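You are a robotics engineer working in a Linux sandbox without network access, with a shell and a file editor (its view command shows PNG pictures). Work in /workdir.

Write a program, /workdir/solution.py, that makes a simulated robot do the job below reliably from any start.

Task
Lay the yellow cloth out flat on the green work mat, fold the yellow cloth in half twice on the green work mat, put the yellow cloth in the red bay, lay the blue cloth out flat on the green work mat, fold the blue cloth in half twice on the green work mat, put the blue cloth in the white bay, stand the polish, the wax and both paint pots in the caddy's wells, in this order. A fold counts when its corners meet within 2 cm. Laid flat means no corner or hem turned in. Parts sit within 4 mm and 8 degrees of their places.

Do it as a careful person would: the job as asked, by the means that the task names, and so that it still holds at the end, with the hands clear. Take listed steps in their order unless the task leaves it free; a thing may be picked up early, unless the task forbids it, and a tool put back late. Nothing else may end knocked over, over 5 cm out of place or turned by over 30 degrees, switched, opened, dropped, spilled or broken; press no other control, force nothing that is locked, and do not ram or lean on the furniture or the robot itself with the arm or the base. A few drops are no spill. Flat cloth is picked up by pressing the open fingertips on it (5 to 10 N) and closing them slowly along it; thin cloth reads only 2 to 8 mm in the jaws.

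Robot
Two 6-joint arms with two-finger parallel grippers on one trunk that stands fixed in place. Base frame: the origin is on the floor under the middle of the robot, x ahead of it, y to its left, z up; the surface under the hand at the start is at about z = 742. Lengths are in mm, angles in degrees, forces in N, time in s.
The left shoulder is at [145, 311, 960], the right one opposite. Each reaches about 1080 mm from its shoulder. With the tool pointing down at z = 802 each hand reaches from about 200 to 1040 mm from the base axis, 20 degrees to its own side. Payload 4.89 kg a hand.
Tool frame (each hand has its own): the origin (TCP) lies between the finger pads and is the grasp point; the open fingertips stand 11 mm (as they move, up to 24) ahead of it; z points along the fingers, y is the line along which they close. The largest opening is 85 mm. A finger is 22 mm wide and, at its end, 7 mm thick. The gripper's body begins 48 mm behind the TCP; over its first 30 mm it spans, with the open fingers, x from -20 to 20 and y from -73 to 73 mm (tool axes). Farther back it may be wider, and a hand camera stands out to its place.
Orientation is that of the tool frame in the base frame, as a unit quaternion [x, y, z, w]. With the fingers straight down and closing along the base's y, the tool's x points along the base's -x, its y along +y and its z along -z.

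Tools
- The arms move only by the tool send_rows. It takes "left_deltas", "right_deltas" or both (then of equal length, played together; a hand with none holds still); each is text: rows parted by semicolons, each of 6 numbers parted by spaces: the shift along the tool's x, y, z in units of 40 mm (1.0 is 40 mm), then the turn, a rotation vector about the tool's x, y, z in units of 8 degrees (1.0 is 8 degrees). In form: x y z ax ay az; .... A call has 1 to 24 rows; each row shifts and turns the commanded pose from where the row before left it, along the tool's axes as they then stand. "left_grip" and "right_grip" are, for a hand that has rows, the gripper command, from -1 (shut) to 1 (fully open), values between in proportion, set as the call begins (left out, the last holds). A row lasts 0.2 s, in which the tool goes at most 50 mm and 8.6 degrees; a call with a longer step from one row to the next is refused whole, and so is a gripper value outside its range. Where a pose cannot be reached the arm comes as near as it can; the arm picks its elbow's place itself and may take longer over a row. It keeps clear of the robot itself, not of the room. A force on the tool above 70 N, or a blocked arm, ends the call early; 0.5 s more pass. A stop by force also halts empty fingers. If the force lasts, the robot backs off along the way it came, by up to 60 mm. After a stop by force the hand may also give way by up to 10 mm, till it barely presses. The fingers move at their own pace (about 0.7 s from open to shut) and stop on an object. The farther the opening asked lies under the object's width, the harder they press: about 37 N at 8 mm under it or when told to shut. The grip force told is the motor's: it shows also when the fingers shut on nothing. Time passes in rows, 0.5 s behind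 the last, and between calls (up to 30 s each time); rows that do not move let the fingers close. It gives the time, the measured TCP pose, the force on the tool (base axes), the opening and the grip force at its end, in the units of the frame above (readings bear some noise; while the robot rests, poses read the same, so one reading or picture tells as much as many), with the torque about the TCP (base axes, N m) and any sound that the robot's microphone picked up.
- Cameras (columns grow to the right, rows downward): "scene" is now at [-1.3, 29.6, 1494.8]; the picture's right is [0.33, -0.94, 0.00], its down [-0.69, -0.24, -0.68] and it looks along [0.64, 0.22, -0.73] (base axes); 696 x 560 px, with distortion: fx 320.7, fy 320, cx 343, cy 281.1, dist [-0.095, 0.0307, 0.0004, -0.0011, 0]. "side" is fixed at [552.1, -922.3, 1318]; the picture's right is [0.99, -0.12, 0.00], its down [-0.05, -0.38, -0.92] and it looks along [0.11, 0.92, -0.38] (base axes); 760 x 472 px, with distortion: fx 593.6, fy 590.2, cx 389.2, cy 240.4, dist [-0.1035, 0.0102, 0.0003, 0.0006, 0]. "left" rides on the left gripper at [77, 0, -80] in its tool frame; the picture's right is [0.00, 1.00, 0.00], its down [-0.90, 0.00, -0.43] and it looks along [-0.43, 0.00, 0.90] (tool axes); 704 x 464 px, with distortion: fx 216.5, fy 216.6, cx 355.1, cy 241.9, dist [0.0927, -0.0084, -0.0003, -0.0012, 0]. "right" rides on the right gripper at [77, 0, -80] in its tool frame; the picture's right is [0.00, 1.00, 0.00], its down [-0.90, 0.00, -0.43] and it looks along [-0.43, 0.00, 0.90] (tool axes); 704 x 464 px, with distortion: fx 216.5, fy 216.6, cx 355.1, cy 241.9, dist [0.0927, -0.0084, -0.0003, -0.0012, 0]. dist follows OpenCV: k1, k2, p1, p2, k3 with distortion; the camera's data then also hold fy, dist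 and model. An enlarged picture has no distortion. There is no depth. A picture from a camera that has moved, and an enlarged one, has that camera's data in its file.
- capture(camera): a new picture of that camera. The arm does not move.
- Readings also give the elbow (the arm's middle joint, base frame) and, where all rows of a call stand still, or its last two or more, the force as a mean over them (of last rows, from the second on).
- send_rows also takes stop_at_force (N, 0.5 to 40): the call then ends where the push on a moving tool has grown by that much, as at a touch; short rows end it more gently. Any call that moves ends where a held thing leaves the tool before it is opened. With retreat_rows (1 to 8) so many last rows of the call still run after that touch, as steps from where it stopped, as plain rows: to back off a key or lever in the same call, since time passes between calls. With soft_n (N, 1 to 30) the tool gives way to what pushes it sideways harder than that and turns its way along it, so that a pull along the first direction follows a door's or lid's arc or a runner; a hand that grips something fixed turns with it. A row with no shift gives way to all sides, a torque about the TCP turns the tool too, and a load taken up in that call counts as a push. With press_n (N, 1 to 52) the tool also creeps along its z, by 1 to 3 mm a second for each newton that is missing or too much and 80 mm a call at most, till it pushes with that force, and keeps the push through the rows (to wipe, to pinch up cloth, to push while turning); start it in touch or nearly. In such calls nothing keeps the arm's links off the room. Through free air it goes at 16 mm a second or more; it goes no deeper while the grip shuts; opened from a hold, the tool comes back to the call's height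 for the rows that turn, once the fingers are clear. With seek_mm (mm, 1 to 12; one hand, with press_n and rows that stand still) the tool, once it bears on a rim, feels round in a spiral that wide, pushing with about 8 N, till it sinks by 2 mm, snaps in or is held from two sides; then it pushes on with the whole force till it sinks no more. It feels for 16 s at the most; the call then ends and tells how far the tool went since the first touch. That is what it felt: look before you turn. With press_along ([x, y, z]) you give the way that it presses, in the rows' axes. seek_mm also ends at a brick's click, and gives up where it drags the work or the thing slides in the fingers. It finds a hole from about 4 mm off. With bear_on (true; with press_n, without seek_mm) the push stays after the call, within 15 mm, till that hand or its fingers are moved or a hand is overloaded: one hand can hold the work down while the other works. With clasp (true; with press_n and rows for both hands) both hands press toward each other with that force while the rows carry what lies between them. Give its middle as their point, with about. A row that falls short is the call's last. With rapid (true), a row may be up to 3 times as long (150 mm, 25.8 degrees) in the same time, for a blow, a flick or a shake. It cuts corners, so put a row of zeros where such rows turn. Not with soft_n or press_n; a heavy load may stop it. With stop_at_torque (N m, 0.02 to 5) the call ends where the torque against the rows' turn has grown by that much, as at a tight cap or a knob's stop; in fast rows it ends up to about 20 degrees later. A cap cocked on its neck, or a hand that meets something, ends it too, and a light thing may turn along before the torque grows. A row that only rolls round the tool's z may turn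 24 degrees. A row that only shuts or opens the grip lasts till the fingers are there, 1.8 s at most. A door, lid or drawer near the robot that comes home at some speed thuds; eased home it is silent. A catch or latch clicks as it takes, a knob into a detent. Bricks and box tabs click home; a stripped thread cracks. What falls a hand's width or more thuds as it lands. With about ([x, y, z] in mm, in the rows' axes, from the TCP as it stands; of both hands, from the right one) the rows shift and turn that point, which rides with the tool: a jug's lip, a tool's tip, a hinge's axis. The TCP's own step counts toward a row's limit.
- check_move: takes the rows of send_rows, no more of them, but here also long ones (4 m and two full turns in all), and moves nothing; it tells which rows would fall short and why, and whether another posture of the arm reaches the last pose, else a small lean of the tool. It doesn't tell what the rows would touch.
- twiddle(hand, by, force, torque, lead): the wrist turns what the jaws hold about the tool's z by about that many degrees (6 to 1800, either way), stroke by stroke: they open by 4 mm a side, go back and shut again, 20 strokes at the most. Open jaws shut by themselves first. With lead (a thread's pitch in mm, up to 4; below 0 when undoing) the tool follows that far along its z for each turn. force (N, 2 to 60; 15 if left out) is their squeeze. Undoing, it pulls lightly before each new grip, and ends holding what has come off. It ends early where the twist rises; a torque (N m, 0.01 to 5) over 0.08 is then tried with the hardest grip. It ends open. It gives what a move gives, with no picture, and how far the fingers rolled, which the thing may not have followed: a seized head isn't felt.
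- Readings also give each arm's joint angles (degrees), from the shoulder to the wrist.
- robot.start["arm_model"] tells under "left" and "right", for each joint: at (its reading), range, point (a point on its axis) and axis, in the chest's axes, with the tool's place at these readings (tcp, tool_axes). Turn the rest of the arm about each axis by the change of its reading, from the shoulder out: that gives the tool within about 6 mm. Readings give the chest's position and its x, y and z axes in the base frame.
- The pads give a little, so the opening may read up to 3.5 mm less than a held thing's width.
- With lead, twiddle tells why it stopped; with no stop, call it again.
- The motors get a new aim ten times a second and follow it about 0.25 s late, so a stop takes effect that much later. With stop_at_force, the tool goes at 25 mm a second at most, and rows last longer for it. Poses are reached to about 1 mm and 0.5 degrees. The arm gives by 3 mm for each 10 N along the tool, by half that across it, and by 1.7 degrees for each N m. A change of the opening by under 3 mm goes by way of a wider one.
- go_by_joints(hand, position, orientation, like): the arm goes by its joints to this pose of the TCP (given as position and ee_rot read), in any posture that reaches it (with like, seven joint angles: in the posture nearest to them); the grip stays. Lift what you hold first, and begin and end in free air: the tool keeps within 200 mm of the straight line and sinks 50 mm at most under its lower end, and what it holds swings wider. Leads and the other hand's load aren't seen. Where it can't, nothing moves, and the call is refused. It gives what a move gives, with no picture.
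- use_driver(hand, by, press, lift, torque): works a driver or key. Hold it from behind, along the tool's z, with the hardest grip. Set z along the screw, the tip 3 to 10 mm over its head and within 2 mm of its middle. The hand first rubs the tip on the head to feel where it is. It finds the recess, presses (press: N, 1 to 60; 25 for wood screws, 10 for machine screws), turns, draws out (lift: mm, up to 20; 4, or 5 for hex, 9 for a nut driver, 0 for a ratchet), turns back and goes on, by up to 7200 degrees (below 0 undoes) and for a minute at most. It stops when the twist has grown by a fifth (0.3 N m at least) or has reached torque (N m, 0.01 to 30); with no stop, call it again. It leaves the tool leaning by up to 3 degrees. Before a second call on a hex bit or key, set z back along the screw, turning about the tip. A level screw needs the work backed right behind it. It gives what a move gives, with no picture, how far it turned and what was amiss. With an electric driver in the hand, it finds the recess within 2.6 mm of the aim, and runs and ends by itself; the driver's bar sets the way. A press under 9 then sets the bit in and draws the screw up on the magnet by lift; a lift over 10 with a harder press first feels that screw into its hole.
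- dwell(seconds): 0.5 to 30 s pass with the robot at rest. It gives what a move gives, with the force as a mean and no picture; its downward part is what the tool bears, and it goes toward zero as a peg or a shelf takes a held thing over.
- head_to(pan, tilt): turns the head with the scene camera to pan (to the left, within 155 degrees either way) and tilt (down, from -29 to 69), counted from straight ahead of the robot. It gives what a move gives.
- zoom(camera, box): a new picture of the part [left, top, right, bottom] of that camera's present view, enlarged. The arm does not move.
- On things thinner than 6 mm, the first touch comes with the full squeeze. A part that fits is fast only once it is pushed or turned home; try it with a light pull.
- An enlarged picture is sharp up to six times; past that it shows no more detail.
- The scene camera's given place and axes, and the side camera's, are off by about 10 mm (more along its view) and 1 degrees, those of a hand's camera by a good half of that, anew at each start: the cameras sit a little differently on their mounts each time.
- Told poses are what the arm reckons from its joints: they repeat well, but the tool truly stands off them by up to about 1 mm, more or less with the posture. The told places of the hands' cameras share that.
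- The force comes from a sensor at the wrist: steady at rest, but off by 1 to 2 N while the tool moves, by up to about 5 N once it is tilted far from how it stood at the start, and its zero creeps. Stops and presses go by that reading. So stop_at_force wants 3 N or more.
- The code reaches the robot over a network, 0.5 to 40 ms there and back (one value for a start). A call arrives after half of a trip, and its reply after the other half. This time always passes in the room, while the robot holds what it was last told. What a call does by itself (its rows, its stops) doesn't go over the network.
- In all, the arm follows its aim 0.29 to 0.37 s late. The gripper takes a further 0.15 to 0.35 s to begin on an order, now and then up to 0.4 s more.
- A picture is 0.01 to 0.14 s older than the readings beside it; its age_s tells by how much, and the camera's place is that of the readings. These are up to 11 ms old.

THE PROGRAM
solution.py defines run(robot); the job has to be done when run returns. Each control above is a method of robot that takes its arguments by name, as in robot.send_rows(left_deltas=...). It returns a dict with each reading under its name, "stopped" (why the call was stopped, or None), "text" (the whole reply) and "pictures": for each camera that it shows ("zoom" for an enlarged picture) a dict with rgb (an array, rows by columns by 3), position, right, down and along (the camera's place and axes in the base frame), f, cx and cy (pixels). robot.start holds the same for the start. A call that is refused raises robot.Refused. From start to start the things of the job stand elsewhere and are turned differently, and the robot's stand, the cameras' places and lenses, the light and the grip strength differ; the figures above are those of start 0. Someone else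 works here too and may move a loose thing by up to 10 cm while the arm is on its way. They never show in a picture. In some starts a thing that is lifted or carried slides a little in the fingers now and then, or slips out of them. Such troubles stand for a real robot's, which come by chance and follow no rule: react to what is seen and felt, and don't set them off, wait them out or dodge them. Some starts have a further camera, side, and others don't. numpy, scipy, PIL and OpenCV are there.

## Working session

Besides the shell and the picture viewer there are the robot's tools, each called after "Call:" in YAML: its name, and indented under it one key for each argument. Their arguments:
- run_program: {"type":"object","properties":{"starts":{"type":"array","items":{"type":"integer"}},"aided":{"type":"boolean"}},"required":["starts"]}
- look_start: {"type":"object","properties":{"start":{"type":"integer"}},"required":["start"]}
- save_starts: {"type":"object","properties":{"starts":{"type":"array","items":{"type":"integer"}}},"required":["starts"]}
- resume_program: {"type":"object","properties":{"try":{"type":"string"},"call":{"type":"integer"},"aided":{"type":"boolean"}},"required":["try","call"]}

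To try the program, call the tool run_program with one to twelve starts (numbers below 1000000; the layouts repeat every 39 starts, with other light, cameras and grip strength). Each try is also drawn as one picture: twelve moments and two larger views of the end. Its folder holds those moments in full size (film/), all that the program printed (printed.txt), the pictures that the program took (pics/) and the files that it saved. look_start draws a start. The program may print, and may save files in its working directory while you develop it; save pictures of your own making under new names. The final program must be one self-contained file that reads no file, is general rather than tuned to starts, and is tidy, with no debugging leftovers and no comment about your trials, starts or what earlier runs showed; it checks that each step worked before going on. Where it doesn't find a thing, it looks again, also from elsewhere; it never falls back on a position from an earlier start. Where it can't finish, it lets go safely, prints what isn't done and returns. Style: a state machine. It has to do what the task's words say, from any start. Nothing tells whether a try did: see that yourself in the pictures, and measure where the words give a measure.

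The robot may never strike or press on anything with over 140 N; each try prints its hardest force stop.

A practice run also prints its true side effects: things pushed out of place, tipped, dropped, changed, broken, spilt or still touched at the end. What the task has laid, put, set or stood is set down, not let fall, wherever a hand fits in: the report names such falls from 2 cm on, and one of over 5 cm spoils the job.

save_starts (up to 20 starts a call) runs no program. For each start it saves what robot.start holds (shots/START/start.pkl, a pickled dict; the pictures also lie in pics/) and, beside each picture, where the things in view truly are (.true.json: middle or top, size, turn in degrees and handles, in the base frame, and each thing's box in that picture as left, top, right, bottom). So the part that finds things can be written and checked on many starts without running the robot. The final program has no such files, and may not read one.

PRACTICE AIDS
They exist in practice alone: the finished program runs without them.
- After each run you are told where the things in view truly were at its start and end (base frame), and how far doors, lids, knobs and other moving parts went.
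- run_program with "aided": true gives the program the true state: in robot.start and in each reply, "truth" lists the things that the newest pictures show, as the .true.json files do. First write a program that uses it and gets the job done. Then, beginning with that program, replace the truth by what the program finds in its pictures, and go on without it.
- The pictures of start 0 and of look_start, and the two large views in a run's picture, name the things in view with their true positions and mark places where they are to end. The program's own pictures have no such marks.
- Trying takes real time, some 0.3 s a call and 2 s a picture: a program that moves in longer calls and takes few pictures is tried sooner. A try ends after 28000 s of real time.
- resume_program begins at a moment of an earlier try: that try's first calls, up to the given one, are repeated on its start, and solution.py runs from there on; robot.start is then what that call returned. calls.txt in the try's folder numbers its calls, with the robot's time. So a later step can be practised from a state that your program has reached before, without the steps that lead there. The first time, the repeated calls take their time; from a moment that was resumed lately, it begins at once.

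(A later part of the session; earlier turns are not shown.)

View /tmp/m.png

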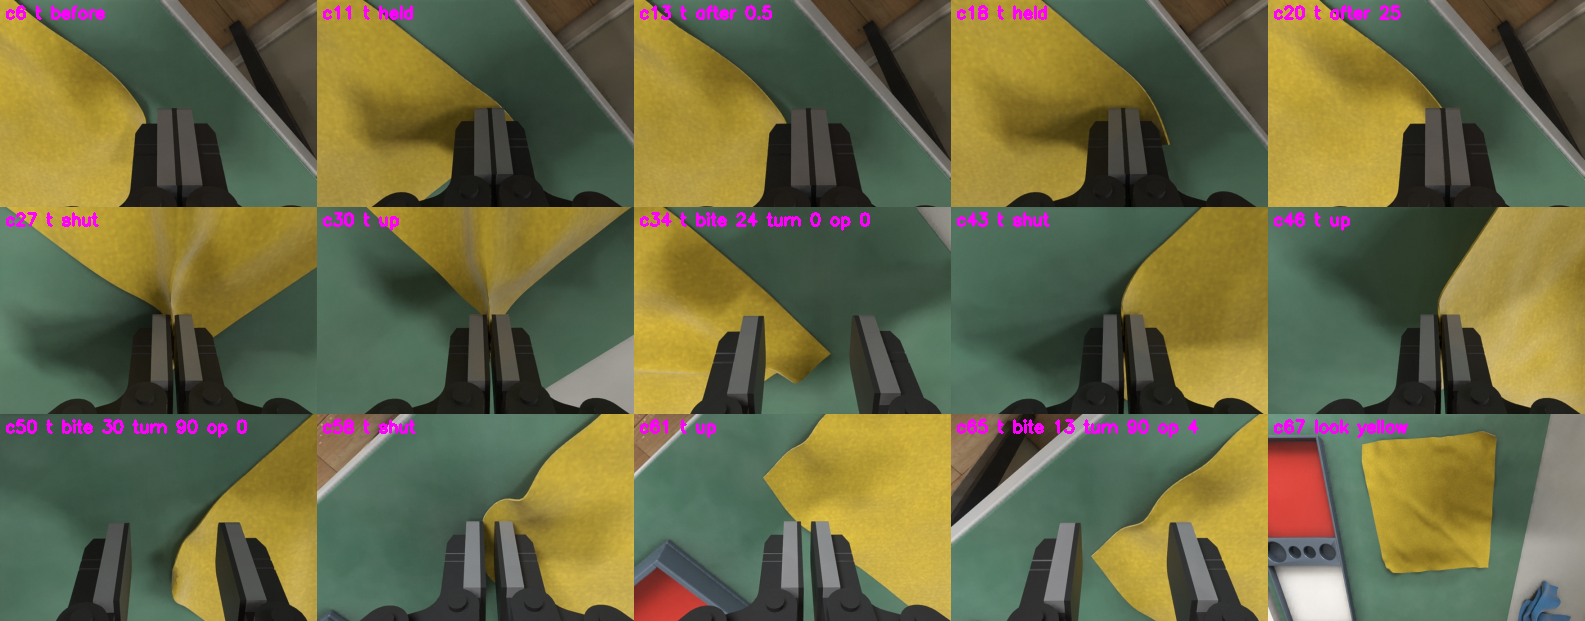

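```bash
cd /workdir && ls && wc -l src/*.py dev/*.py && cat src/a_core.py
```

```text
dev
pics
runs
shots
solution.py
src
start0
   334 src/a_core.py
   111 src/b_survey.py
   101 src/c_things.py
    94 src/d_outline.py
   238 src/e_bench.py
   361 src/f_cloth.py
   139 src/g_job.py
    15 dev/corners.py
    13 dev/cstat.py
    69 dev/dbg.py
    23 dev/e1.py
    15 dev/e10.py
    26 dev/e11.py
    19 dev/e12.py
    22 dev/e13.py
    21 dev/e14.py
    16 dev/e15.py
    20 dev/e16.py
    19 dev/e17.py
    25 dev/e18.py
    14 dev/e19.py
    20 dev/e2.py
    13 dev/e20.py
    31 dev/e21.py
    27 dev/e22.py
     7 dev/e23.py
    25 dev/e24.py
    22 dev/e25.py
    15 dev/e26.py
    25 dev/e27.py
    26 dev/e28.py
    36 dev/e29.py
    26 dev/e3.py
    15 dev/e30.py
    22 dev/e4.py
    21 dev/e5.py
    13 dev/e6.py
    15 dev/e7.py
    31 dev/e8.py
    12 dev/e9.py
     6 dev/ed.py
    15 dev/kin.py
     5 dev/ld.py
    70 dev/lib0.py
   110 dev/lib1.py
     9 dev/lib2.py
     8 dev/lib3.py
    18 dev/looks.py
     2 dev/main.py
    18 dev/mock.py
    15 dev/montage.py
    15 dev/pick.py
    18 dev/res.py
     9 dev/seq.py
    29 dev/sol.py
    14 dev/tab.py
    17 dev/tab2.py
     7 dev/tagged.py
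    13 dev/vis.py
  2495 total
import itertools
from collections import namedtuple

import cv2
import numpy as np
from scipy.ndimage import gaussian_filter1d, maximum_filter1d
from scipy.optimize import least_squares
from scipy.spatial.transform import Rotation

LEFT, RIGHT = "left", "right"
HANDS = (LEFT, RIGHT)
MAT_Z = 742.0
MAT_HALF = np.array([227.0, 309.0])
WALL_OFFSET = 545.0             # from the mat's middle to the wall on its left
WORK_FAR = 198.0                # the cloths need the mat up to so far behind its middle
TIP = 24.0                      # the shut fingertips' lead over the TCP
CLEAR = 115.0                   # fingertips so high pass over all that stands on the table
SQUARE = np.array([[-1.0, -1.0], [1.0, -1.0], [1.0, 1.0], [-1.0, 1.0]])


# ---------------------------------------------------------------- geometry

def norm(v):
    return float(np.linalg.norm(v))


def unit(v):
    return np.asarray(v, float) / max(norm(v), 1e-9)


def bearing(v):
    return float(np.degrees(np.arctan2(v[1], v[0])))


def heading(degrees):
    return np.array([np.cos(np.radians(degrees)), np.sin(np.radians(degrees))])


def across(v):
    """The plane vector turned by a quarter turn to the left."""
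    return np.array([-v[1], v[0]])


def wrap(degrees, period=360.0):
    return (degrees + period / 2) % period - period / 2


def turned(points, degrees):
    x = heading(degrees)
    return np.asarray(points, float) @ np.array([x, across(x)])


def gap_to_segment(points, a, b):
    points = np.asarray(points, float)
    share = np.clip((points - a) @ (b - a) / max(norm(b - a) ** 2, 1e-9), 0, 1)
    return np.linalg.norm(points - a - share[..., None] * (b - a), axis=-1)


def at_height(points, height):
    """Plane points as points in space, so high over the mat."""
    points = np.asarray(points, float)
    z = np.broadcast_to(MAT_Z + height, points.shape[:-1])
    return np.concatenate([points, z[..., None]], axis=-1)


def pose(xy, height, yaw=0.0, pitch=0.0, roll=0.0):
    """A hand's pose: the place of the shut fingertips, their height over the mat, and angles.

    At yaw 0 the fingers close along y and the camera is on the robot's side. Pitch swings the
    fingertips forward about the closing line, roll swings them to the left along it.
    """
    return np.array([xy[0], xy[1], height, yaw, pitch, roll], float)


def raised(p, by):
    return p + np.array([0, 0, by, 0, 0, 0])


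def shifted(p, by):
    return p + np.array([by[0], by[1], 0, 0, 0, 0])


RIGHT_REST = pose([400, -400], 200, 60)
DOWNWARD = np.diag([-1.0, 1.0, -1.0])
HAND_BALLS = np.array([[0, 0, 8, 25], [0, 0, -30, 48], [0, 0, -70, 62], [0, 0, -130, 48], [0, 0, -185, 50],
                       [0, 0, -242, 65], [77, 0, -80, 35]], float)      # in the tool's axes, with radius


def tool_frame(p):
    """The TCP and the tool's axes for a pose."""
    axes = Rotation.from_euler("ZYX", [p[3], -p[4], p[5]], degrees=True).as_matrix() @ DOWNWARD
    return at_height(p[:2], p[2]) - TIP * axes[:, 2], axes


def tilted(p, lean):
    """The pose with the fingertips swung toward a plane direction, by its length in degrees."""
    turn = Rotation.from_rotvec([lean[1], -lean[0], 0], degrees=True).as_matrix()
    yaw, nod, roll = Rotation.from_matrix(turn @ tool_frame(p)[1] @ DOWNWARD).as_euler("ZYX", degrees=True)
    return pose(p, p[2], p[3] + wrap(yaw - p[3]), -nod, roll)


def arm_shape(hand, p):
    """The arm's azimuth, its stretch from shoulder to wrist, and the wrist housing's place."""
    side = 1 if hand == LEFT else -1
    shoulder = np.array([60.0, 420.0 * side, 960.0])
    tcp, axes = tool_frame(p)
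    wrist = tcp - 242 * axes[:, 2] - shoulder
    azimuth = bearing(wrist) + side * np.degrees(np.arcsin(134 / max(norm(wrist[:2]), 134)))
    lateral = np.append(heading(azimuth + 90), 0)
    housing = wrist + 134 * side * lateral - 100 * unit(np.cross(axes[:, 2], lateral))
    return azimuth, norm(housing), shoulder + housing


def hand_gap(poses):
    """The room between the two hands, each taken as a chain of balls."""
    chains = []
    for hand, p in poses.items():
        tcp, axes = tool_frame(p)
        chains.append(np.vstack([tcp + HAND_BALLS[:, :3] @ axes.T, arm_shape(hand, p)[2]]))
    radii = np.append(HAND_BALLS[:, 3], 65)
    return (np.linalg.norm(chains[0][:, None] - chains[1], axis=-1) - radii[:, None] - radii).min()


# ---------------------------------------------------------------- the arms

class Setback(Exception):
    """A step did not come off; the job goes on from a fresh look."""


class Slipped(Setback):
    """What a hand held has left it."""


class Arms:
    """Moves the hands through poses and keeps the newest readings."""

    def __init__(self, robot):
        self.robot = robot
        self.readings = dict(robot.start)
        self.aims = {hand: self.pose(hand) for hand in HANDS}
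        self.wall_y = np.inf

    def width(self, hand):
        return self.readings[hand + "_width"]

    def force(self, hand):
        """The force on the hand; as a mean, where the last call ended at rest."""
        return np.array(self.readings.get(hand + "_mean force", self.readings[hand + "_wrist_force"]), float)

    def pose(self, hand):
        axes = Rotation.from_quat(self.readings[hand + "_ee_rot"]).as_matrix()
        tips = np.array(self.readings[hand + "_position"]) + TIP * axes[:, 2]
        yaw, nod, roll = Rotation.from_matrix(axes @ DOWNWARD).as_euler("ZYX", degrees=True)
        p = pose(tips, tips[2] - MAT_Z, yaw, -nod, roll)
        azimuth = arm_shape(hand, p)[0]
        p[3] = azimuth + wrap(yaw - azimuth)
        return p

    def reaches(self, hand, p):
        """Whether the arm gets to the pose, with wrist, fingers and camera clear of the wall."""
        azimuth, stretch, housing = arm_shape(hand, p)
        tcp, axes = tool_frame(p)
        outermost = max(housing[1] + 75, (tcp + axes @ [90, 0, -90])[1] + 40,
                        (tcp - 242 * axes[:, 2])[1] + 70, tcp[1] + 80)
        untwisted = np.cross(axes[:, 2], np.append(heading(azimuth - 90), 0))
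        twist = p[3] - azimuth + wrap(bearing(untwisted @ axes) - p[3] + azimuth)
        return 150 < stretch < 805 and abs(twist) < 170 and outermost < self.wall_y

    def leaned(self, hand, p):
        """The pose, with the tool leaning as far from or toward the arm's base as reach needs."""
        radial = np.r_[0, 0, 0, 0, heading(arm_shape(hand, p)[0] - p[3])]
        for lean in sorted(range(-44, 45, 4), key=abs):
            if self.reaches(hand, p + lean * radial):
                return p + lean * radial
        return None

    def pitched(self, hand, poses, most=32):
        """The poses with the least common pitch that brings them all within reach."""
        for pitch in sorted(range(-most, most + 1, 4), key=abs):
            tried = [p + [0, 0, 0, 0, pitch, 0] for p in poses]
            if all(self.reaches(hand, p) for p in tried):
                return tried
        return None

    def follow(self, stations, step=45.0, opening=None, rest=1, **options):
        """Takes the hands through stations ({hand: pose}, optionally with its own "step").

        Returns why the robot stopped early, if that was asked for; other stops are setbacks.
        """
        hands = [h for h in HANDS if any(h in station for station in stations)]
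        tracks = {h: [self.aims[h]] for h in hands}
        for station in stations:
            ends = {h: (tracks[h][-1], station.get(h, tracks[h][-1])) for h in hands}
            count = max(max(norm(b[:3] - a[:3]) / station.get("step", step),
                            np.abs(b[3:] - a[3:]).sum() / 8.4) for a, b in ends.values())
            for h, (a, b) in ends.items():
                tracks[h].extend(np.linspace(a, b, int(np.ceil(count)) + 1)[1:])
        tracks = {h: track + [track[-1]] * rest for h, track in tracks.items()}
        for first in range(0, len(tracks[hands[0]]) - 1, 24):
            why = self._send({h: track[first:first + 25] for h, track in tracks.items()}, opening, options)
            if why and "as was asked" in why:
                return why
            if why:
                raise (Slipped if "left the tool" in why else Setback)(why)
        return None

    def move(self, hand, *poses, **options):
        return self.follow([{hand: p} for p in poses], **options)

    def travel(self, goals, opening=None, rest=1):
        """Takes hands up, over the things on the table and down to their goals ({hand: pose})."""
        def aloft(hand, p):
            high = raised(p, max(CLEAR - p[2], 0))
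            leaned = self.leaned(hand, high)
            return high if leaned is None else leaned

        self.follow([{h: aloft(h, self.aims[h]) for h in goals},
                     {h: aloft(h, p) for h, p in goals.items()}, goals], opening=opening, rest=rest)

    def stay(self, hands, rows=1, opening=None, **options):
        """Holds still, while the fingers move or the tool presses."""
        return self.follow([{h: self.aims[h] for h in hands}], opening=opening, rest=rows, **options)

    def feel(self, hand, goal, step, force):
        """Moves till the goal or a touch that a second try confirms; tells whether it touched."""
        touch = None
        while self.move(hand, goal, step=step, stop_at_force=force):
            if touch is not None and norm(self.pose(hand)[:3] - goal[:3]) > norm(touch - goal[:3]) - 1.5:
                return True
            touch = self.pose(hand)[:3]
        return False

    @staticmethod
    def _deltas(tracks):
        texts = {}
        for hand, track in tracks.items():
            frames = [tool_frame(p) for p in track]
            rows = [np.r_[axes.T @ (to - tcp) / 40,
                          Rotation.from_matrix(axes.T @ to_axes).as_rotvec(degrees=True) / 8]
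                    for (tcp, axes), (to, to_axes) in zip(frames, frames[1:])]
            texts[hand + "_deltas"] = "; ".join(" ".join(f"{v:.4f}" for v in row) for row in rows)
        return texts

    def _send(self, tracks, opening, options):
        call = {**self._deltas(tracks), **options}
        if opening is not None:
            call.update({hand + "_grip": float(np.clip(opening / 42.5 - 1, -1, 1)) for hand in tracks})
        reply = self.robot.send_rows(**call)
        self.readings = reply
        self.aims.update({hand: track[-1] for hand, track in tracks.items()})
        for hand in HANDS:
            reached = self.pose(hand)
            if hand in tracks and not reply["stopped"] and norm(reached - self.aims[hand]) > 6: DBG('   SHORT', hand, self.aims[hand], reached - self.aims[hand])
            if reply["stopped"] or hand in tracks and ("press_n" in options or norm(reached - self.aims[hand]) > 4):
                self.aims[hand] = reached
        return reply["stopped"]


# ---------------------------------------------------------------- pictures

class View:
    """A picture with its camera; mount corrects the told place and axes (mm, degrees)."""

    def __init__(self, picture, mount=np.zeros(6)):
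        self.picture = picture
        told = np.column_stack([picture["right"], picture["down"], picture["along"]])
        self.place = np.asarray(picture["position"]) + told @ mount[:3]
        self.axes = told @ Rotation.from_rotvec(mount[3:], degrees=True).as_matrix()
        self.focal = np.array([picture["f"], picture.get("fy", picture["f"])])
        self.centre = np.array([picture["cx"], picture["cy"]])
        self.dist = np.asarray(picture.get("dist", np.zeros(5)), float)
        self.rgb = np.ascontiguousarray(picture["rgb"])
        self.size = np.array(self.rgb.shape[1::-1])

    def _distort(self, ideal):
        k1, k2, p1, p2, k3 = self.dist
        x, y = ideal[..., 0], ideal[..., 1]
        r2 = np.minimum(x * x + y * y, 5.0)
        gain = 1 + r2 * (k1 + r2 * (k2 + r2 * k3))
        return np.stack([x * gain + 2 * p1 * x * y + p2 * (r2 + 2 * x * x),
                         y * gain + 2 * p2 * x * y + p1 * (r2 + 2 * y * y)], axis=-1)

    def pixels(self, points):
        local = (np.asarray(points, float) - self.place) @ self.axes
        ideal = np.clip(local[..., :2] / np.maximum(local[..., 2:], 1e-3), -20, 20)
        return self._distort(ideal) * self.focal + self.centre

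    def ground(self, pixels, height=0.0):
        """Where the pixels' rays meet the level so high over the mat."""
        seen = (np.asarray(pixels, float) - self.centre) / self.focal
        ideal = seen.copy()
        for _ in range(12 if self.dist.any() else 0):
            ideal += 0.8 * (seen - self._distort(ideal))
        rays = ideal @ self.axes[:, :2].T + self.axes[:, 2]
        drop = np.minimum(rays[..., 2:], -1e-3)
        return self.place[:2] + rays[..., :2] * (MAT_Z + height - self.place[2]) / drop

    def shows(self, points):
        """Which of the points lie within the picture."""
        uv = self.pixels(points)
        return ((uv > 2) & (uv < self.size - 3)).all(axis=-1)

    def sample(self, points, image=None, outside=0):
        """The picture's values (or those of an image like it) at a 2-D array of points."""
        uv = self.pixels(points).astype(np.float32)
        return cv2.remap(self.rgb if image is None else image, uv[..., 0], uv[..., 1],
                         cv2.INTER_LINEAR, borderValue=outside)


class Eye:
    """The left hand's camera."""

    def __init__(self, arms):
        self.arms = arms
        self.mount = np.zeros(6)
        self.lens = arms.robot.capture(camera=LEFT)["pictures"][LEFT]
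        tcp, axes = tool_frame(arms.pose(LEFT))
        self.seat = {name: axes.T @ self.lens[name] for name in ("right", "down", "along")}
        self.offset = axes.T @ (self.lens["position"] - tcp)

    def whole(self):
        return View(self.arms.robot.capture(camera=LEFT)["pictures"][LEFT], self.mount)

    def enlarged(self, centre, half, height=0.0):
        """An enlarged picture of the level square round the centre."""
        tcp, axes = tool_frame(self.arms.pose(LEFT))
        camera = {**self.lens, **{name: axes @ v for name, v in self.seat.items()},
                  "position": tcp + axes @ self.offset}
        view = View(camera, self.mount)
        pixels = view.pixels(at_height(centre + half * SQUARE, height))
        low = np.clip(pixels.min(axis=0), 0, view.size - 40)
        high = np.clip(pixels.max(axis=0), low + 40, view.size)
        reply = self.arms.robot.zoom(camera=LEFT, box=[int(v) for v in (*low, *high)])
        return View(reply["pictures"]["zoom"], self.mount)
```

```bash
cd /workdir && cat src/f_cloth.py
```

```text
# ---------------------------------------------------------------- handling a cloth

LANE_Y = 80.0                   # the middle of the strip of the mat on which cloths are laid
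HEAPS = {"yellow": (-60, 340), "blue": (140, 340)}      # where to look first, in the mat's frame
OUTWARD = {LEFT: 1, RIGHT: -1}
SPLAY = {LEFT: 15.0, RIGHT: 25.0}

# Ways to lay what hangs from the hands: advance, height, the fingertips' trailing lean, mm a row.
TRAIL_WAY = ((0, 370, 0, 12), (30, 335, 0, 22), (110, 290, 0, 22), (210, 205, 0, 22), (340, 50, 15, 22),
             (370, 15, 20, 22))
SPREAD_WAY = ((0, 285, 0, 12), (25, 240, 0, 15), (75, 195, 5, 18), (165, 120, 15, 22), (270, 35, 30, 22),
              (310, 10, 30, 12))
FOLD_WAY = ((0, 152, 0, 25), (1, 150, 0, 0.7), (12, 132, 0, 14), (27, 112, 0, 14), (62, 88, 12, 16),
            (112, 50, 30, 16), (147, 21, 30, 16), (162, 12, 30, 10))
FLAT_TILT = 48.0                # the hand's lean as it takes cloth from the side
TAIL = 60.0                     # a trailed square follows the hand like a point so far behind it
WRIST_NEAR = 312.0              # a wrist nearer than this meets the trunk


def tip_retreat(opening):
    """How far the open fingertips stand back from the shut ones."""
    return np.interp(opening, [25, 40, 60, 85], [0, 1.4, 4.8, 13])


def placed(hold, frame, height, lean=(0, 0)):
    """The poses of hands that stand as the hold ({hand: pose}) says within a frame."""
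    return {h: tilted(pose(frame.at(p[:2]), height, p[3] + frame.yaw, p[4]), lean) for h, p in hold.items()}


def laying(hold, start, direction, way):
    """The stations that lay a hanging cloth from a start frame on, along a direction in that frame."""
    ahead, stations = turned(direction, start.yaw), []
    for advance, height, lean, step in way:
        place = start.centre + advance * ahead
        if ahead[0] < -0.7:
            lean = min(lean, np.degrees((place[0] - WRIST_NEAR) / 266))
        stations.append({**placed(hold, Frame(place, start.yaw), height, -lean * ahead), "step": step})
    return stations


def abreast(span):
    """The hold of two hands side by side, leaning apart."""
    return {h: pose([0, OUTWARD[h] * span / 2], 0, -90 * OUTWARD[h], SPLAY[h]) for h in HANDS}


class Cloth:
    """Spreads, folds and puts away the cloth of one colour."""

    def __init__(self, bench, colour):
        self.bench, self.arms, self.colour = bench, bench.arms, colour
        self.outline = self.view = None
        self.random = np.random.default_rng(0)

    def trace(self, centre, half, level):
        """Takes the outline of the cloth, as lying on that level, from where the camera is."""
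        SPY[0].tag = 'look ' + self.colour  # DBG
        self.view = self.bench.eye.enlarged(centre, half)
        SPY[0].tag = ''  # DBG
        rim = cloth_rim(self.view, self.colour, centre, half + 100, self.bench.caddy, level)
        self.outline = None if rim is None else Outline(rim)
        return self.outline

    def look(self, centre, half, height, level=2.0):
        """Takes the outline from above, with the hands clear of the cloth."""
        poses = [pose(centre + [45, 0], h) for h in range(height, height - 101, -20)]
        above = next((p for p in poses if self.arms.reaches(LEFT, p)), None)
        above = self.bench.vantage(poses[-1][:2], poses[-1][2]) if above is None else above
        self.arms.travel({LEFT: above, RIGHT: self.bench.aside()}, 85)
        return self.trace(centre, half, level)

    def find(self, offsets):
        """Looks for the cloth at these places of the mat, and again where it lies off the picture's middle."""
        for centre in self.bench.mat.at(offsets):
            for _ in range(3):
                if self.look(centre, 225, 330) is None:
                    break
                if np.abs(self.outline.rim - centre).max() < 185:
                    return self.outline
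                offset = self.bench.mat.offsets((self.outline.rim.min(axis=0) + self.outline.rim.max(axis=0)) / 2)
                centre, last = self.bench.mat.at(np.clip(offset, [-200, -200], [150, 350])), centre
                if norm(centre - last) < 30:
                    return self.outline
        if self.outline is None:
            raise Setback(f"the {self.colour} cloth is not to be seen")
        return self.outline

    def carry(self, stations, rest=1):
        """Takes the held cloth through stations, with the tools leaning where reach needs it."""
        hands = [h for h in HANDS if h in stations[0]]
        for station, hand in itertools.product(stations, hands):
            leaned = self.arms.leaned(hand, station[hand])
            station[hand] = station[hand] if leaned is None else leaned
        self.check_hold(hands)
        self.arms.follow(stations, rest=rest)
        self.check_hold(hands)

    def check_hold(self, hands):
        if min(self.arms.width(h) for h in hands) < 1.0:
            raise Slipped(f"the {self.colour} cloth is not in the fingers")

    def press(self, grips, force):
        """Sets the fingertips on the cloth and lowers them till they push with that force.

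        An arm that is drawn in is stiff, and pushes less.
        """
        arms = self.arms
        touch = {h: raised(p, 2 + 11 * np.sin(np.radians(abs(p[4])))) for h, p in grips.items()}
        wanted = {h: np.interp(arm_shape(h, p)[1], [300, 500], [3.5, force]) for h, p in grips.items()}
        arms.follow([{h: raised(p, 9) for h, p in touch.items()}], step=20, rest=4)
        free = {h: arms.force(h)[2] for h in grips}
        arms.follow([touch], step=3, stop_at_force=8, rest=3)
        for _ in range(10):
            lack = {h: wanted[h] - arms.force(h)[2] + free[h] for h in grips if arms.aims[h][2] > touch[h][2] - 9}
            lack = {h: newtons for h, newtons in lack.items() if not -3 < newtons < 1}
            if not lack:
                return
            arms.follow([{h: raised(arms.aims[h], -np.clip(newtons / 3.5, -1, 2.5)) for h, newtons in lack.items()}],
                        rest=3)

    def pinch(self, grips, opening=30.0, force=5.5, steps=1):
        """Presses the open fingertips on the cloth and closes them along it."""
        arms = self.arms
        arms.travel({h: raised(p, 55) for h, p in grips.items()}, opening, rest=0)
        for extra in (0.0, 2.0):
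            self.press(grips, force + extra)
            widths = np.linspace(opening, 0, steps + 1)
            for last, width in zip(widths, widths[1:]):
                arms.follow([{h: raised(arms.aims[h], tip_retreat(last) - tip_retreat(max(width, 30)))
                              for h in grips}], opening=width)
            DBG('   shut', *[(h[0], round(arm_shape(h, p)[1]), round(p[4]), round(arms.pose(h)[2], 1), arms.force(h)[2], arms.width(h)) for h, p in grips.items()])
            grips = {h: p for h, p in grips.items() if arms.width(h) < 1.5}
            if not grips:
                return
            arms.follow([{h: raised(p, 25) for h, p in grips.items()}], step=8, opening=opening, rest=0)
        raise Setback("the fingers missed the cloth")

    def let_go(self, hands, opening=30.0):
        """Opens the fingers, draws them back along themselves and lifts them."""
        arms = self.arms
        arms.stay(hands, 3, opening=opening)
        back = {h: arms.aims[h] - np.r_[tool_frame(arms.aims[h])[1][:, 2] * 30, 0, 0, 0] for h in hands}
        arms.follow([back, {h: raised(p, 25) for h, p in back.items()}], step=15, rest=0)

    def grip_at(self, hand, place, inward, natural):
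        """What speaks against pinching there along the inward direction, and the pose for it."""
        ideal = natural + wrap(bearing(inward) + 90 - natural, 180)
        choices = []
        for turn in range(-45, 46, 15) if self.bench.room_at(place) else ():
            ends = self.arms.pitched(hand, [pose(place, h, ideal + turn) for h in (0, 60)])
            if ends is not None:
                heel = np.clip(ends[0][4], -8, 8) * heading(ideal + turn)
                choices.append(((turn / 60) ** 2 + (ends[0][4] / 50) ** 2, shifted(ends[0], heel)))
        return min(choices, key=lambda choice: choice[0], default=(np.inf, None))

    def choose_point(self, bite=13.0):
        """The best grip for the left hand alone: at a likely corner, else anywhere on the cloth."""
        outline, choices = self.outline, []
        spots = [(v.place + bite * v.inward, v.inward, v.corner) for v in outline.vertices]
        for place in outline.rim[::40]:
            inward = unit(outline.frame.centre - place)
            spots += [(place + depth * inward, inward, -0.3 - depth / 100) for depth in (25, 60)]
        for place, inward, merit in spots:
            cost, grip = self.grip_at(LEFT, place, inward, 0)
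            if grip is not None and outline.depth(place + 15 * inward) > 6:
                choices.append((merit - cost + self.random.normal(0, 0.15), grip))
        if not choices:
            raise Setback(f"the {self.colour} cloth is out of reach")
        return max(choices, key=lambda choice: choice[0])[1]

    def trail(self, grip):
        """Lifts the cloth by one point till it hangs, and trails it out across the mat."""
        mat = self.bench.mat
        start = Frame(mat.at([-30, 330]), mat.yaw + 7)
        hold = {LEFT: pose([0, 0], 0, np.clip(grip[3] - start.yaw, -30, 30))}
        self.pinch({LEFT: grip})
        self.carry([{LEFT: pose(grip[:2] + share * (start.centre - grip[:2]), height, grip[3]), "step": step}
                    for share, height, step in ((0.1, 120, 25), (0.6, 370, 35))], rest=0)
        self.carry(laying(hold, start, [0, -1], TRAIL_WAY))
        self.let_go([LEFT])

    def choose_pair(self):
        """The best grips for both hands: at two likely corners, at best the ends of the far hem."""
        outline, choices = self.outline, []
        for right, left in itertools.permutations(outline.vertices, 2):
            span, turn = norm(left.place - right.place), wrap(bearing(left.place - right.place) - 90)
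            if span < 135 or not -80 < turn < 100:
                continue
            costs, grips = zip(*(self.grip_at(h, v.place + 13 * v.inward, v.inward, turn - 90 * OUTWARD[h])
                                 for h, v in ((LEFT, left), (RIGHT, right))))
            hem = ramp(outline.waviness(left, right), 25, 10) * ramp(abs(span - 240), 45, 20)
            turns_over = (outline.rim.mean(axis=0) - left.place) @ heading(turn) < 0
            merit = ((left.corner + right.corner) * (1 + 0.5 * hem) + (0.7 + 0.6 * turns_over) * hem
                     + min(span, 260) / 200 - 2 * left.corner * right.corner * ramp(span, 262, 280)
                     - sum(costs) - (turn / 150) ** 2 + self.random.normal(0, 0.1))
            if np.isfinite(merit) and hand_gap(dict(zip(HANDS, grips))) > 25:
                choices.append((merit, dict(zip(HANDS, grips))))
        return max(choices, key=lambda choice: choice[0])[1] if choices else None

    def spread(self, grips):
        """Lifts the cloth by two points, draws it out between them and lays it toward the robot."""
        mat = self.bench.mat
        line = grips[LEFT][:2] - grips[RIGHT][:2]
        middle, span, turn = grips[RIGHT][:2] + line / 2, norm(line) - 15, wrap(bearing(line) - 90 - mat.yaw)
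        farthest = min(np.clip(790 - mat.centre[0], 140, 205), self.bench.free_depth() - 45)
        start = Frame(mat.at([farthest, LANE_Y]), mat.yaw)
        aloft, stations = placed(abreast(span), start, 0), []
        for share, height in ((0, 40), (0.1, 120), (0.25, 200), (0.5, 270), (0.75, 285), (1, 285)):
            frame = Frame(middle + share * (start.at([-40, 0]) - middle), mat.yaw + (1 - share) * turn)
            stations.append({h: np.r_[p[:3], grips[h][3:] + share * (aloft[h][3:] - grips[h][3:])]
                             for h, p in placed(abreast(span), frame, height).items()} | {"step": 28})
        self.pinch(grips)
        self.carry(stations, rest=3)
        self.carry(laying(abreast(self.draw_out(span)), start, [-1, 0], SPREAD_WAY))
        self.let_go(HANDS)

    def draw_out(self, span):
        """Parts the hands till the cloth between them begins to pull; returns the span just short of that."""
        arms = self.arms
        line = unit(arms.aims[LEFT][:2] - arms.aims[RIGHT][:2])
        ends = {h: shifted(arms.aims[h], OUTWARD[h] * line * max(300 - span, 1) / 2) for h in HANDS}

        def pull():
            return (arms.force(RIGHT) - arms.force(LEFT))[:2] @ line / 2

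        slack = pull()
        while arms.follow([ends], step=2, stop_at_force=2.5, rest=0):
            arms.stay(HANDS, 3)
            DBG('   pull', round(norm(arms.pose(LEFT)[:2] - arms.pose(RIGHT)[:2])), pull() - slack)
            if pull() - slack > 0.8:
                break
        DBG('   drawn', round(span), round(norm(arms.pose(LEFT)[:2] - arms.pose(RIGHT)[:2])), pull() - slack, [arms.width(h) for h in HANDS])
        return norm(arms.pose(LEFT)[:2] - arms.pose(RIGHT)[:2]) - 5

    def dress(self, index):
        """Holds the cloth down, strokes a corner that lies turned in back out, and pats it."""
        arms, corner, gap = self.arms, self.outline.corners[index], self.outline.gaps[index]
        hand, helper = HANDS if index > 1 else HANDS[::-1]
        inward = unit(self.outline.frame.centre - corner)
        yaw = wrap(bearing(inward), 180) - 90 * OUTWARD[hand]
        way = arms.pitched(hand, [pose(corner + depth * inward, height, yaw) for depth, height in (
            (2 * gap + 28, 35), (2 * gap + 28, 3.5), (-15, 3.5), (-15, 25), (16, 25), (16, 6), (16, -3))], 12)
        hold = arms.leaned(helper, shifted(abreast(0)[helper], corner + 240 * inward))
        if way is None or hold is None or not self.bench.room_at(corner):
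            return
        way = [raised(p, 11 * np.sin(np.radians(abs(p[4])))) for p in way]
        arms.travel({hand: way[0], helper: raised(hold, 14)}, 0, rest=0)
        arms.feel(helper, raised(hold, -2), 2, 3)
        arms.follow([{hand: p, "step": step} for p, step in zip(way[1:], (10, 6, 20, 20, 10))], rest=0)
        arms.move(hand, way[-1], step=2, stop_at_force=3, rest=0)

    def midline(self, first):
        """The rim's points in the middles of a side and of the opposite one."""
        corners = np.roll(self.outline.corners, -first, axis=0)
        ends = corners[:2].mean(axis=0), corners[2:].mean(axis=0)
        return [self.outline.crossing(end, ends[1] - ends[0]) for end in ends]

    def fold_once(self):
        """Lifts the flat cloth by its middle line, so that it hangs folded, and lays it as a strip.

        The strip's right end juts out over the caddy's rim, where a finger can get under both
        its layers. The right hand keeps hold of the fold there.
        """
        arms, caddy = self.arms, self.bench.caddy
        right, left = self.midline(0)
        frame = Frame((right + left) / 2, bearing(left - right) - 90)
        hold = {h: pose([0, OUTWARD[h] * (norm(left - right) / 2 - 12)], 0, -90) for h in HANDS}
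        grips = {h: arms.pitched(h, [p, raised(p, FOLD_WAY[0][1])], 24) for h, p in placed(hold, frame, 0).items()}
        if any(ends is None or not self.bench.room_at(ends[0][:2]) for ends in grips.values()):
            raise Setback(f"the {self.colour} cloth lies out of reach for a fold")
        hems_x = max(82, WRIST_NEAR + 312 - caddy.centre[0])
        start = Frame(caddy.at([hems_x + 50, BAY_HALF - 29 + norm(left - right) / 2]), caddy.yaw)
        way = laying(hold, start, [-1, 0], FOLD_WAY)
        for station in way:
            station[RIGHT][2] += np.interp(station[RIGHT][2], [12, 112], [CADDY_TOP + 4, 0])
        self.pinch({h: ends[0] for h, ends in grips.items()})
        self.carry([{h: ends[1] for h, ends in grips.items()} | {"step": 16}], rest=0)
        self.carry(way)
        self.let_go([LEFT])
        held = way[-1][RIGHT]
        arms.move(RIGHT, tilted(pose(held, held[2], caddy.yaw - 90), 45 * heading(caddy.yaw)), rest=0)

    def look_at_strip(self):
        """The corners of the strip that the right hand holds: far right, far left and near left."""
        centre = self.arms.aims[RIGHT][:2] + [50, 115]
        self.arms.travel({LEFT: self.bench.vantage(centre + [110, 30], 220)}, 85)
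        if self.trace(centre, 170, 4) is None:
            raise Setback(f"the {self.colour} cloth is not to be seen")
        corners = self.outline.corners[1:].copy()
        corners[0] = self.view.ground(self.view.pixels(at_height(corners[0], 4)), CADDY_TOP + 2)
        return corners

    def grasp_flat(self, corner):
        """Takes the corner that juts out over the rim from the side; returns the hand's yaw for that."""
        arms, caddy = self.arms, self.bench.caddy
        x, y = caddy.offsets(corner) + [-15, 17]
        nail, ahead = caddy.at([max(x, 52), min(y, BAY_HALF - 6)]), heading(caddy.yaw + 90)
        for yaw in caddy.yaw + np.array([15, -190, -195, -200, -205]):
            pointing = heading(wrap(yaw, 180) + 90)
            grip = tilted(pose(nail + 14 * pointing, CADDY_FLOOR + 21, yaw), FLAT_TILT * pointing)
            if arms.reaches(LEFT, shifted(grip, -22 * ahead)):
                break
        else:
            raise Setback(f"the end of the {self.colour} cloth is out of reach")
        ready = shifted(grip, -22 * ahead)
        arms.move(LEFT, self.bench.vantage(nail + [40, 130], 170, max(yaw, -150)), rest=0)
        arms.follow([{LEFT: raised(ready, 45)}, {LEFT: ready, "step": 10}, {LEFT: grip, "step": 6},
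                     {LEFT: raised(grip, 12), "step": 6}], opening=42)
        TIPS(SPY[0], 'in', LEFT, (235, 150, 475, 350))  # DBG
        arms.stay([LEFT], opening=0)
        DBG('   flat', round(yaw), round(x), round(y), arms.width(LEFT), round(hand_gap(arms.aims)))
        return yaw

    def fold_twice(self, corners):
        """Turns the strip's right half over onto its left half, like a page."""
        arms, ahead = self.arms, heading(self.bench.caddy.yaw)
        yaw = self.grasp_flat(corners[0])
        end = bearing(corners[1] - corners[2])
        starts = {h: arms.aims[h][:2] for h in HANDS}
        goals = {LEFT: Frame(corners[1], end).at([-15, -18]), RIGHT: Frame(corners[2], end).at([13, -12])}
        stations = []
        for angle in (18, 35, 50, 70, 90, 110, 130, 150, 165, 180):
            cos, sin = heading(angle)
            share, twist = (1 - cos) / 2, (1 - cos) * (-15 if yaw > -90 else 22)
            at = {h: pose(starts[h] + share * (goals[h] - starts[h]), 40 - 25 * share + 72 * sin) for h in HANDS}
            at[LEFT][3], at[RIGHT][3] = yaw + twist, bearing(ahead) - 90 + angle
            lean = (FLAT_TILT - 78 * share) * heading(wrap(yaw, 180) + twist + 90) - 10 * sin * ahead
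            stations.append({LEFT: tilted(at[LEFT], lean), RIGHT: tilted(at[RIGHT], 45 * ahead), "step": 14})
        self.carry(stations, rest=2)
        arms.follow([{h: raised(arms.aims[h], 4) for h in HANDS}], opening=16, rest=0)
        self.let_go(HANDS, 16)

    def put_away(self):
        """Takes the folded cloth by its last fold and trails it low over the rim into its bay."""
        arms, bay = self.arms, self.bay()
        yaw = bearing(self.outline.corners[1] - self.outline.corners[0])
        inward = heading(yaw + 90)
        grip = pose(self.midline(0)[0] + 20 * inward, 13.4, yaw, 0, 35)
        arms.travel({LEFT: self.bench.vantage(self.bench.mat.at([-40, 230]), 200),
                     RIGHT: raised(shifted(grip, -20 * inward), 25)}, 30, rest=0)
        arms.follow([{RIGHT: shifted(grip, -20 * inward), "step": 8}, {RIGHT: grip, "step": 5}])
        arms.stay([RIGHT], opening=0)
        DBG('   loop', arms.width(RIGHT))
        tail = grip[:2] + TAIL * inward
        knots = np.array([tail, tail - 60 * inward, bay.at([0, 170]), bay.at([0, 110])])
        shares = np.linspace(0, 1, 11)[:, None]
        tails = shares ** [0, 1, 2, 3] * (1 - shares) ** [3, 2, 1, 0] * [1, 3, 3, 1] @ knots
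        tails = np.vstack([tails, bay.at([[0, y] for y in np.linspace(90, TAIL - 46, 5)])])
        stations = []
        for tail, course in zip(tails[1:], np.gradient(tails, axis=0)[1:]):
            place = tail + TAIL * unit(course)
            height = min(50, 13 + 0.8 * norm(place - grip[:2]), 19 + 0.6 * norm(tail - tails[-1]))
            tilt = min(35, np.degrees((place[0] - WRIST_NEAR) / 266) / max(-unit(course)[0], 0.01))
            stations.append({RIGHT: pose(place, height, bearing(-course) - 90, 0, tilt), "step": 12})
        stations[-1][RIGHT][5] = 28
        self.carry(stations)
        self.let_go([RIGHT], 22)

    def bay(self):
        return Frame(self.bench.caddy.at(BAYS[self.colour]), self.bench.caddy.yaw)
```

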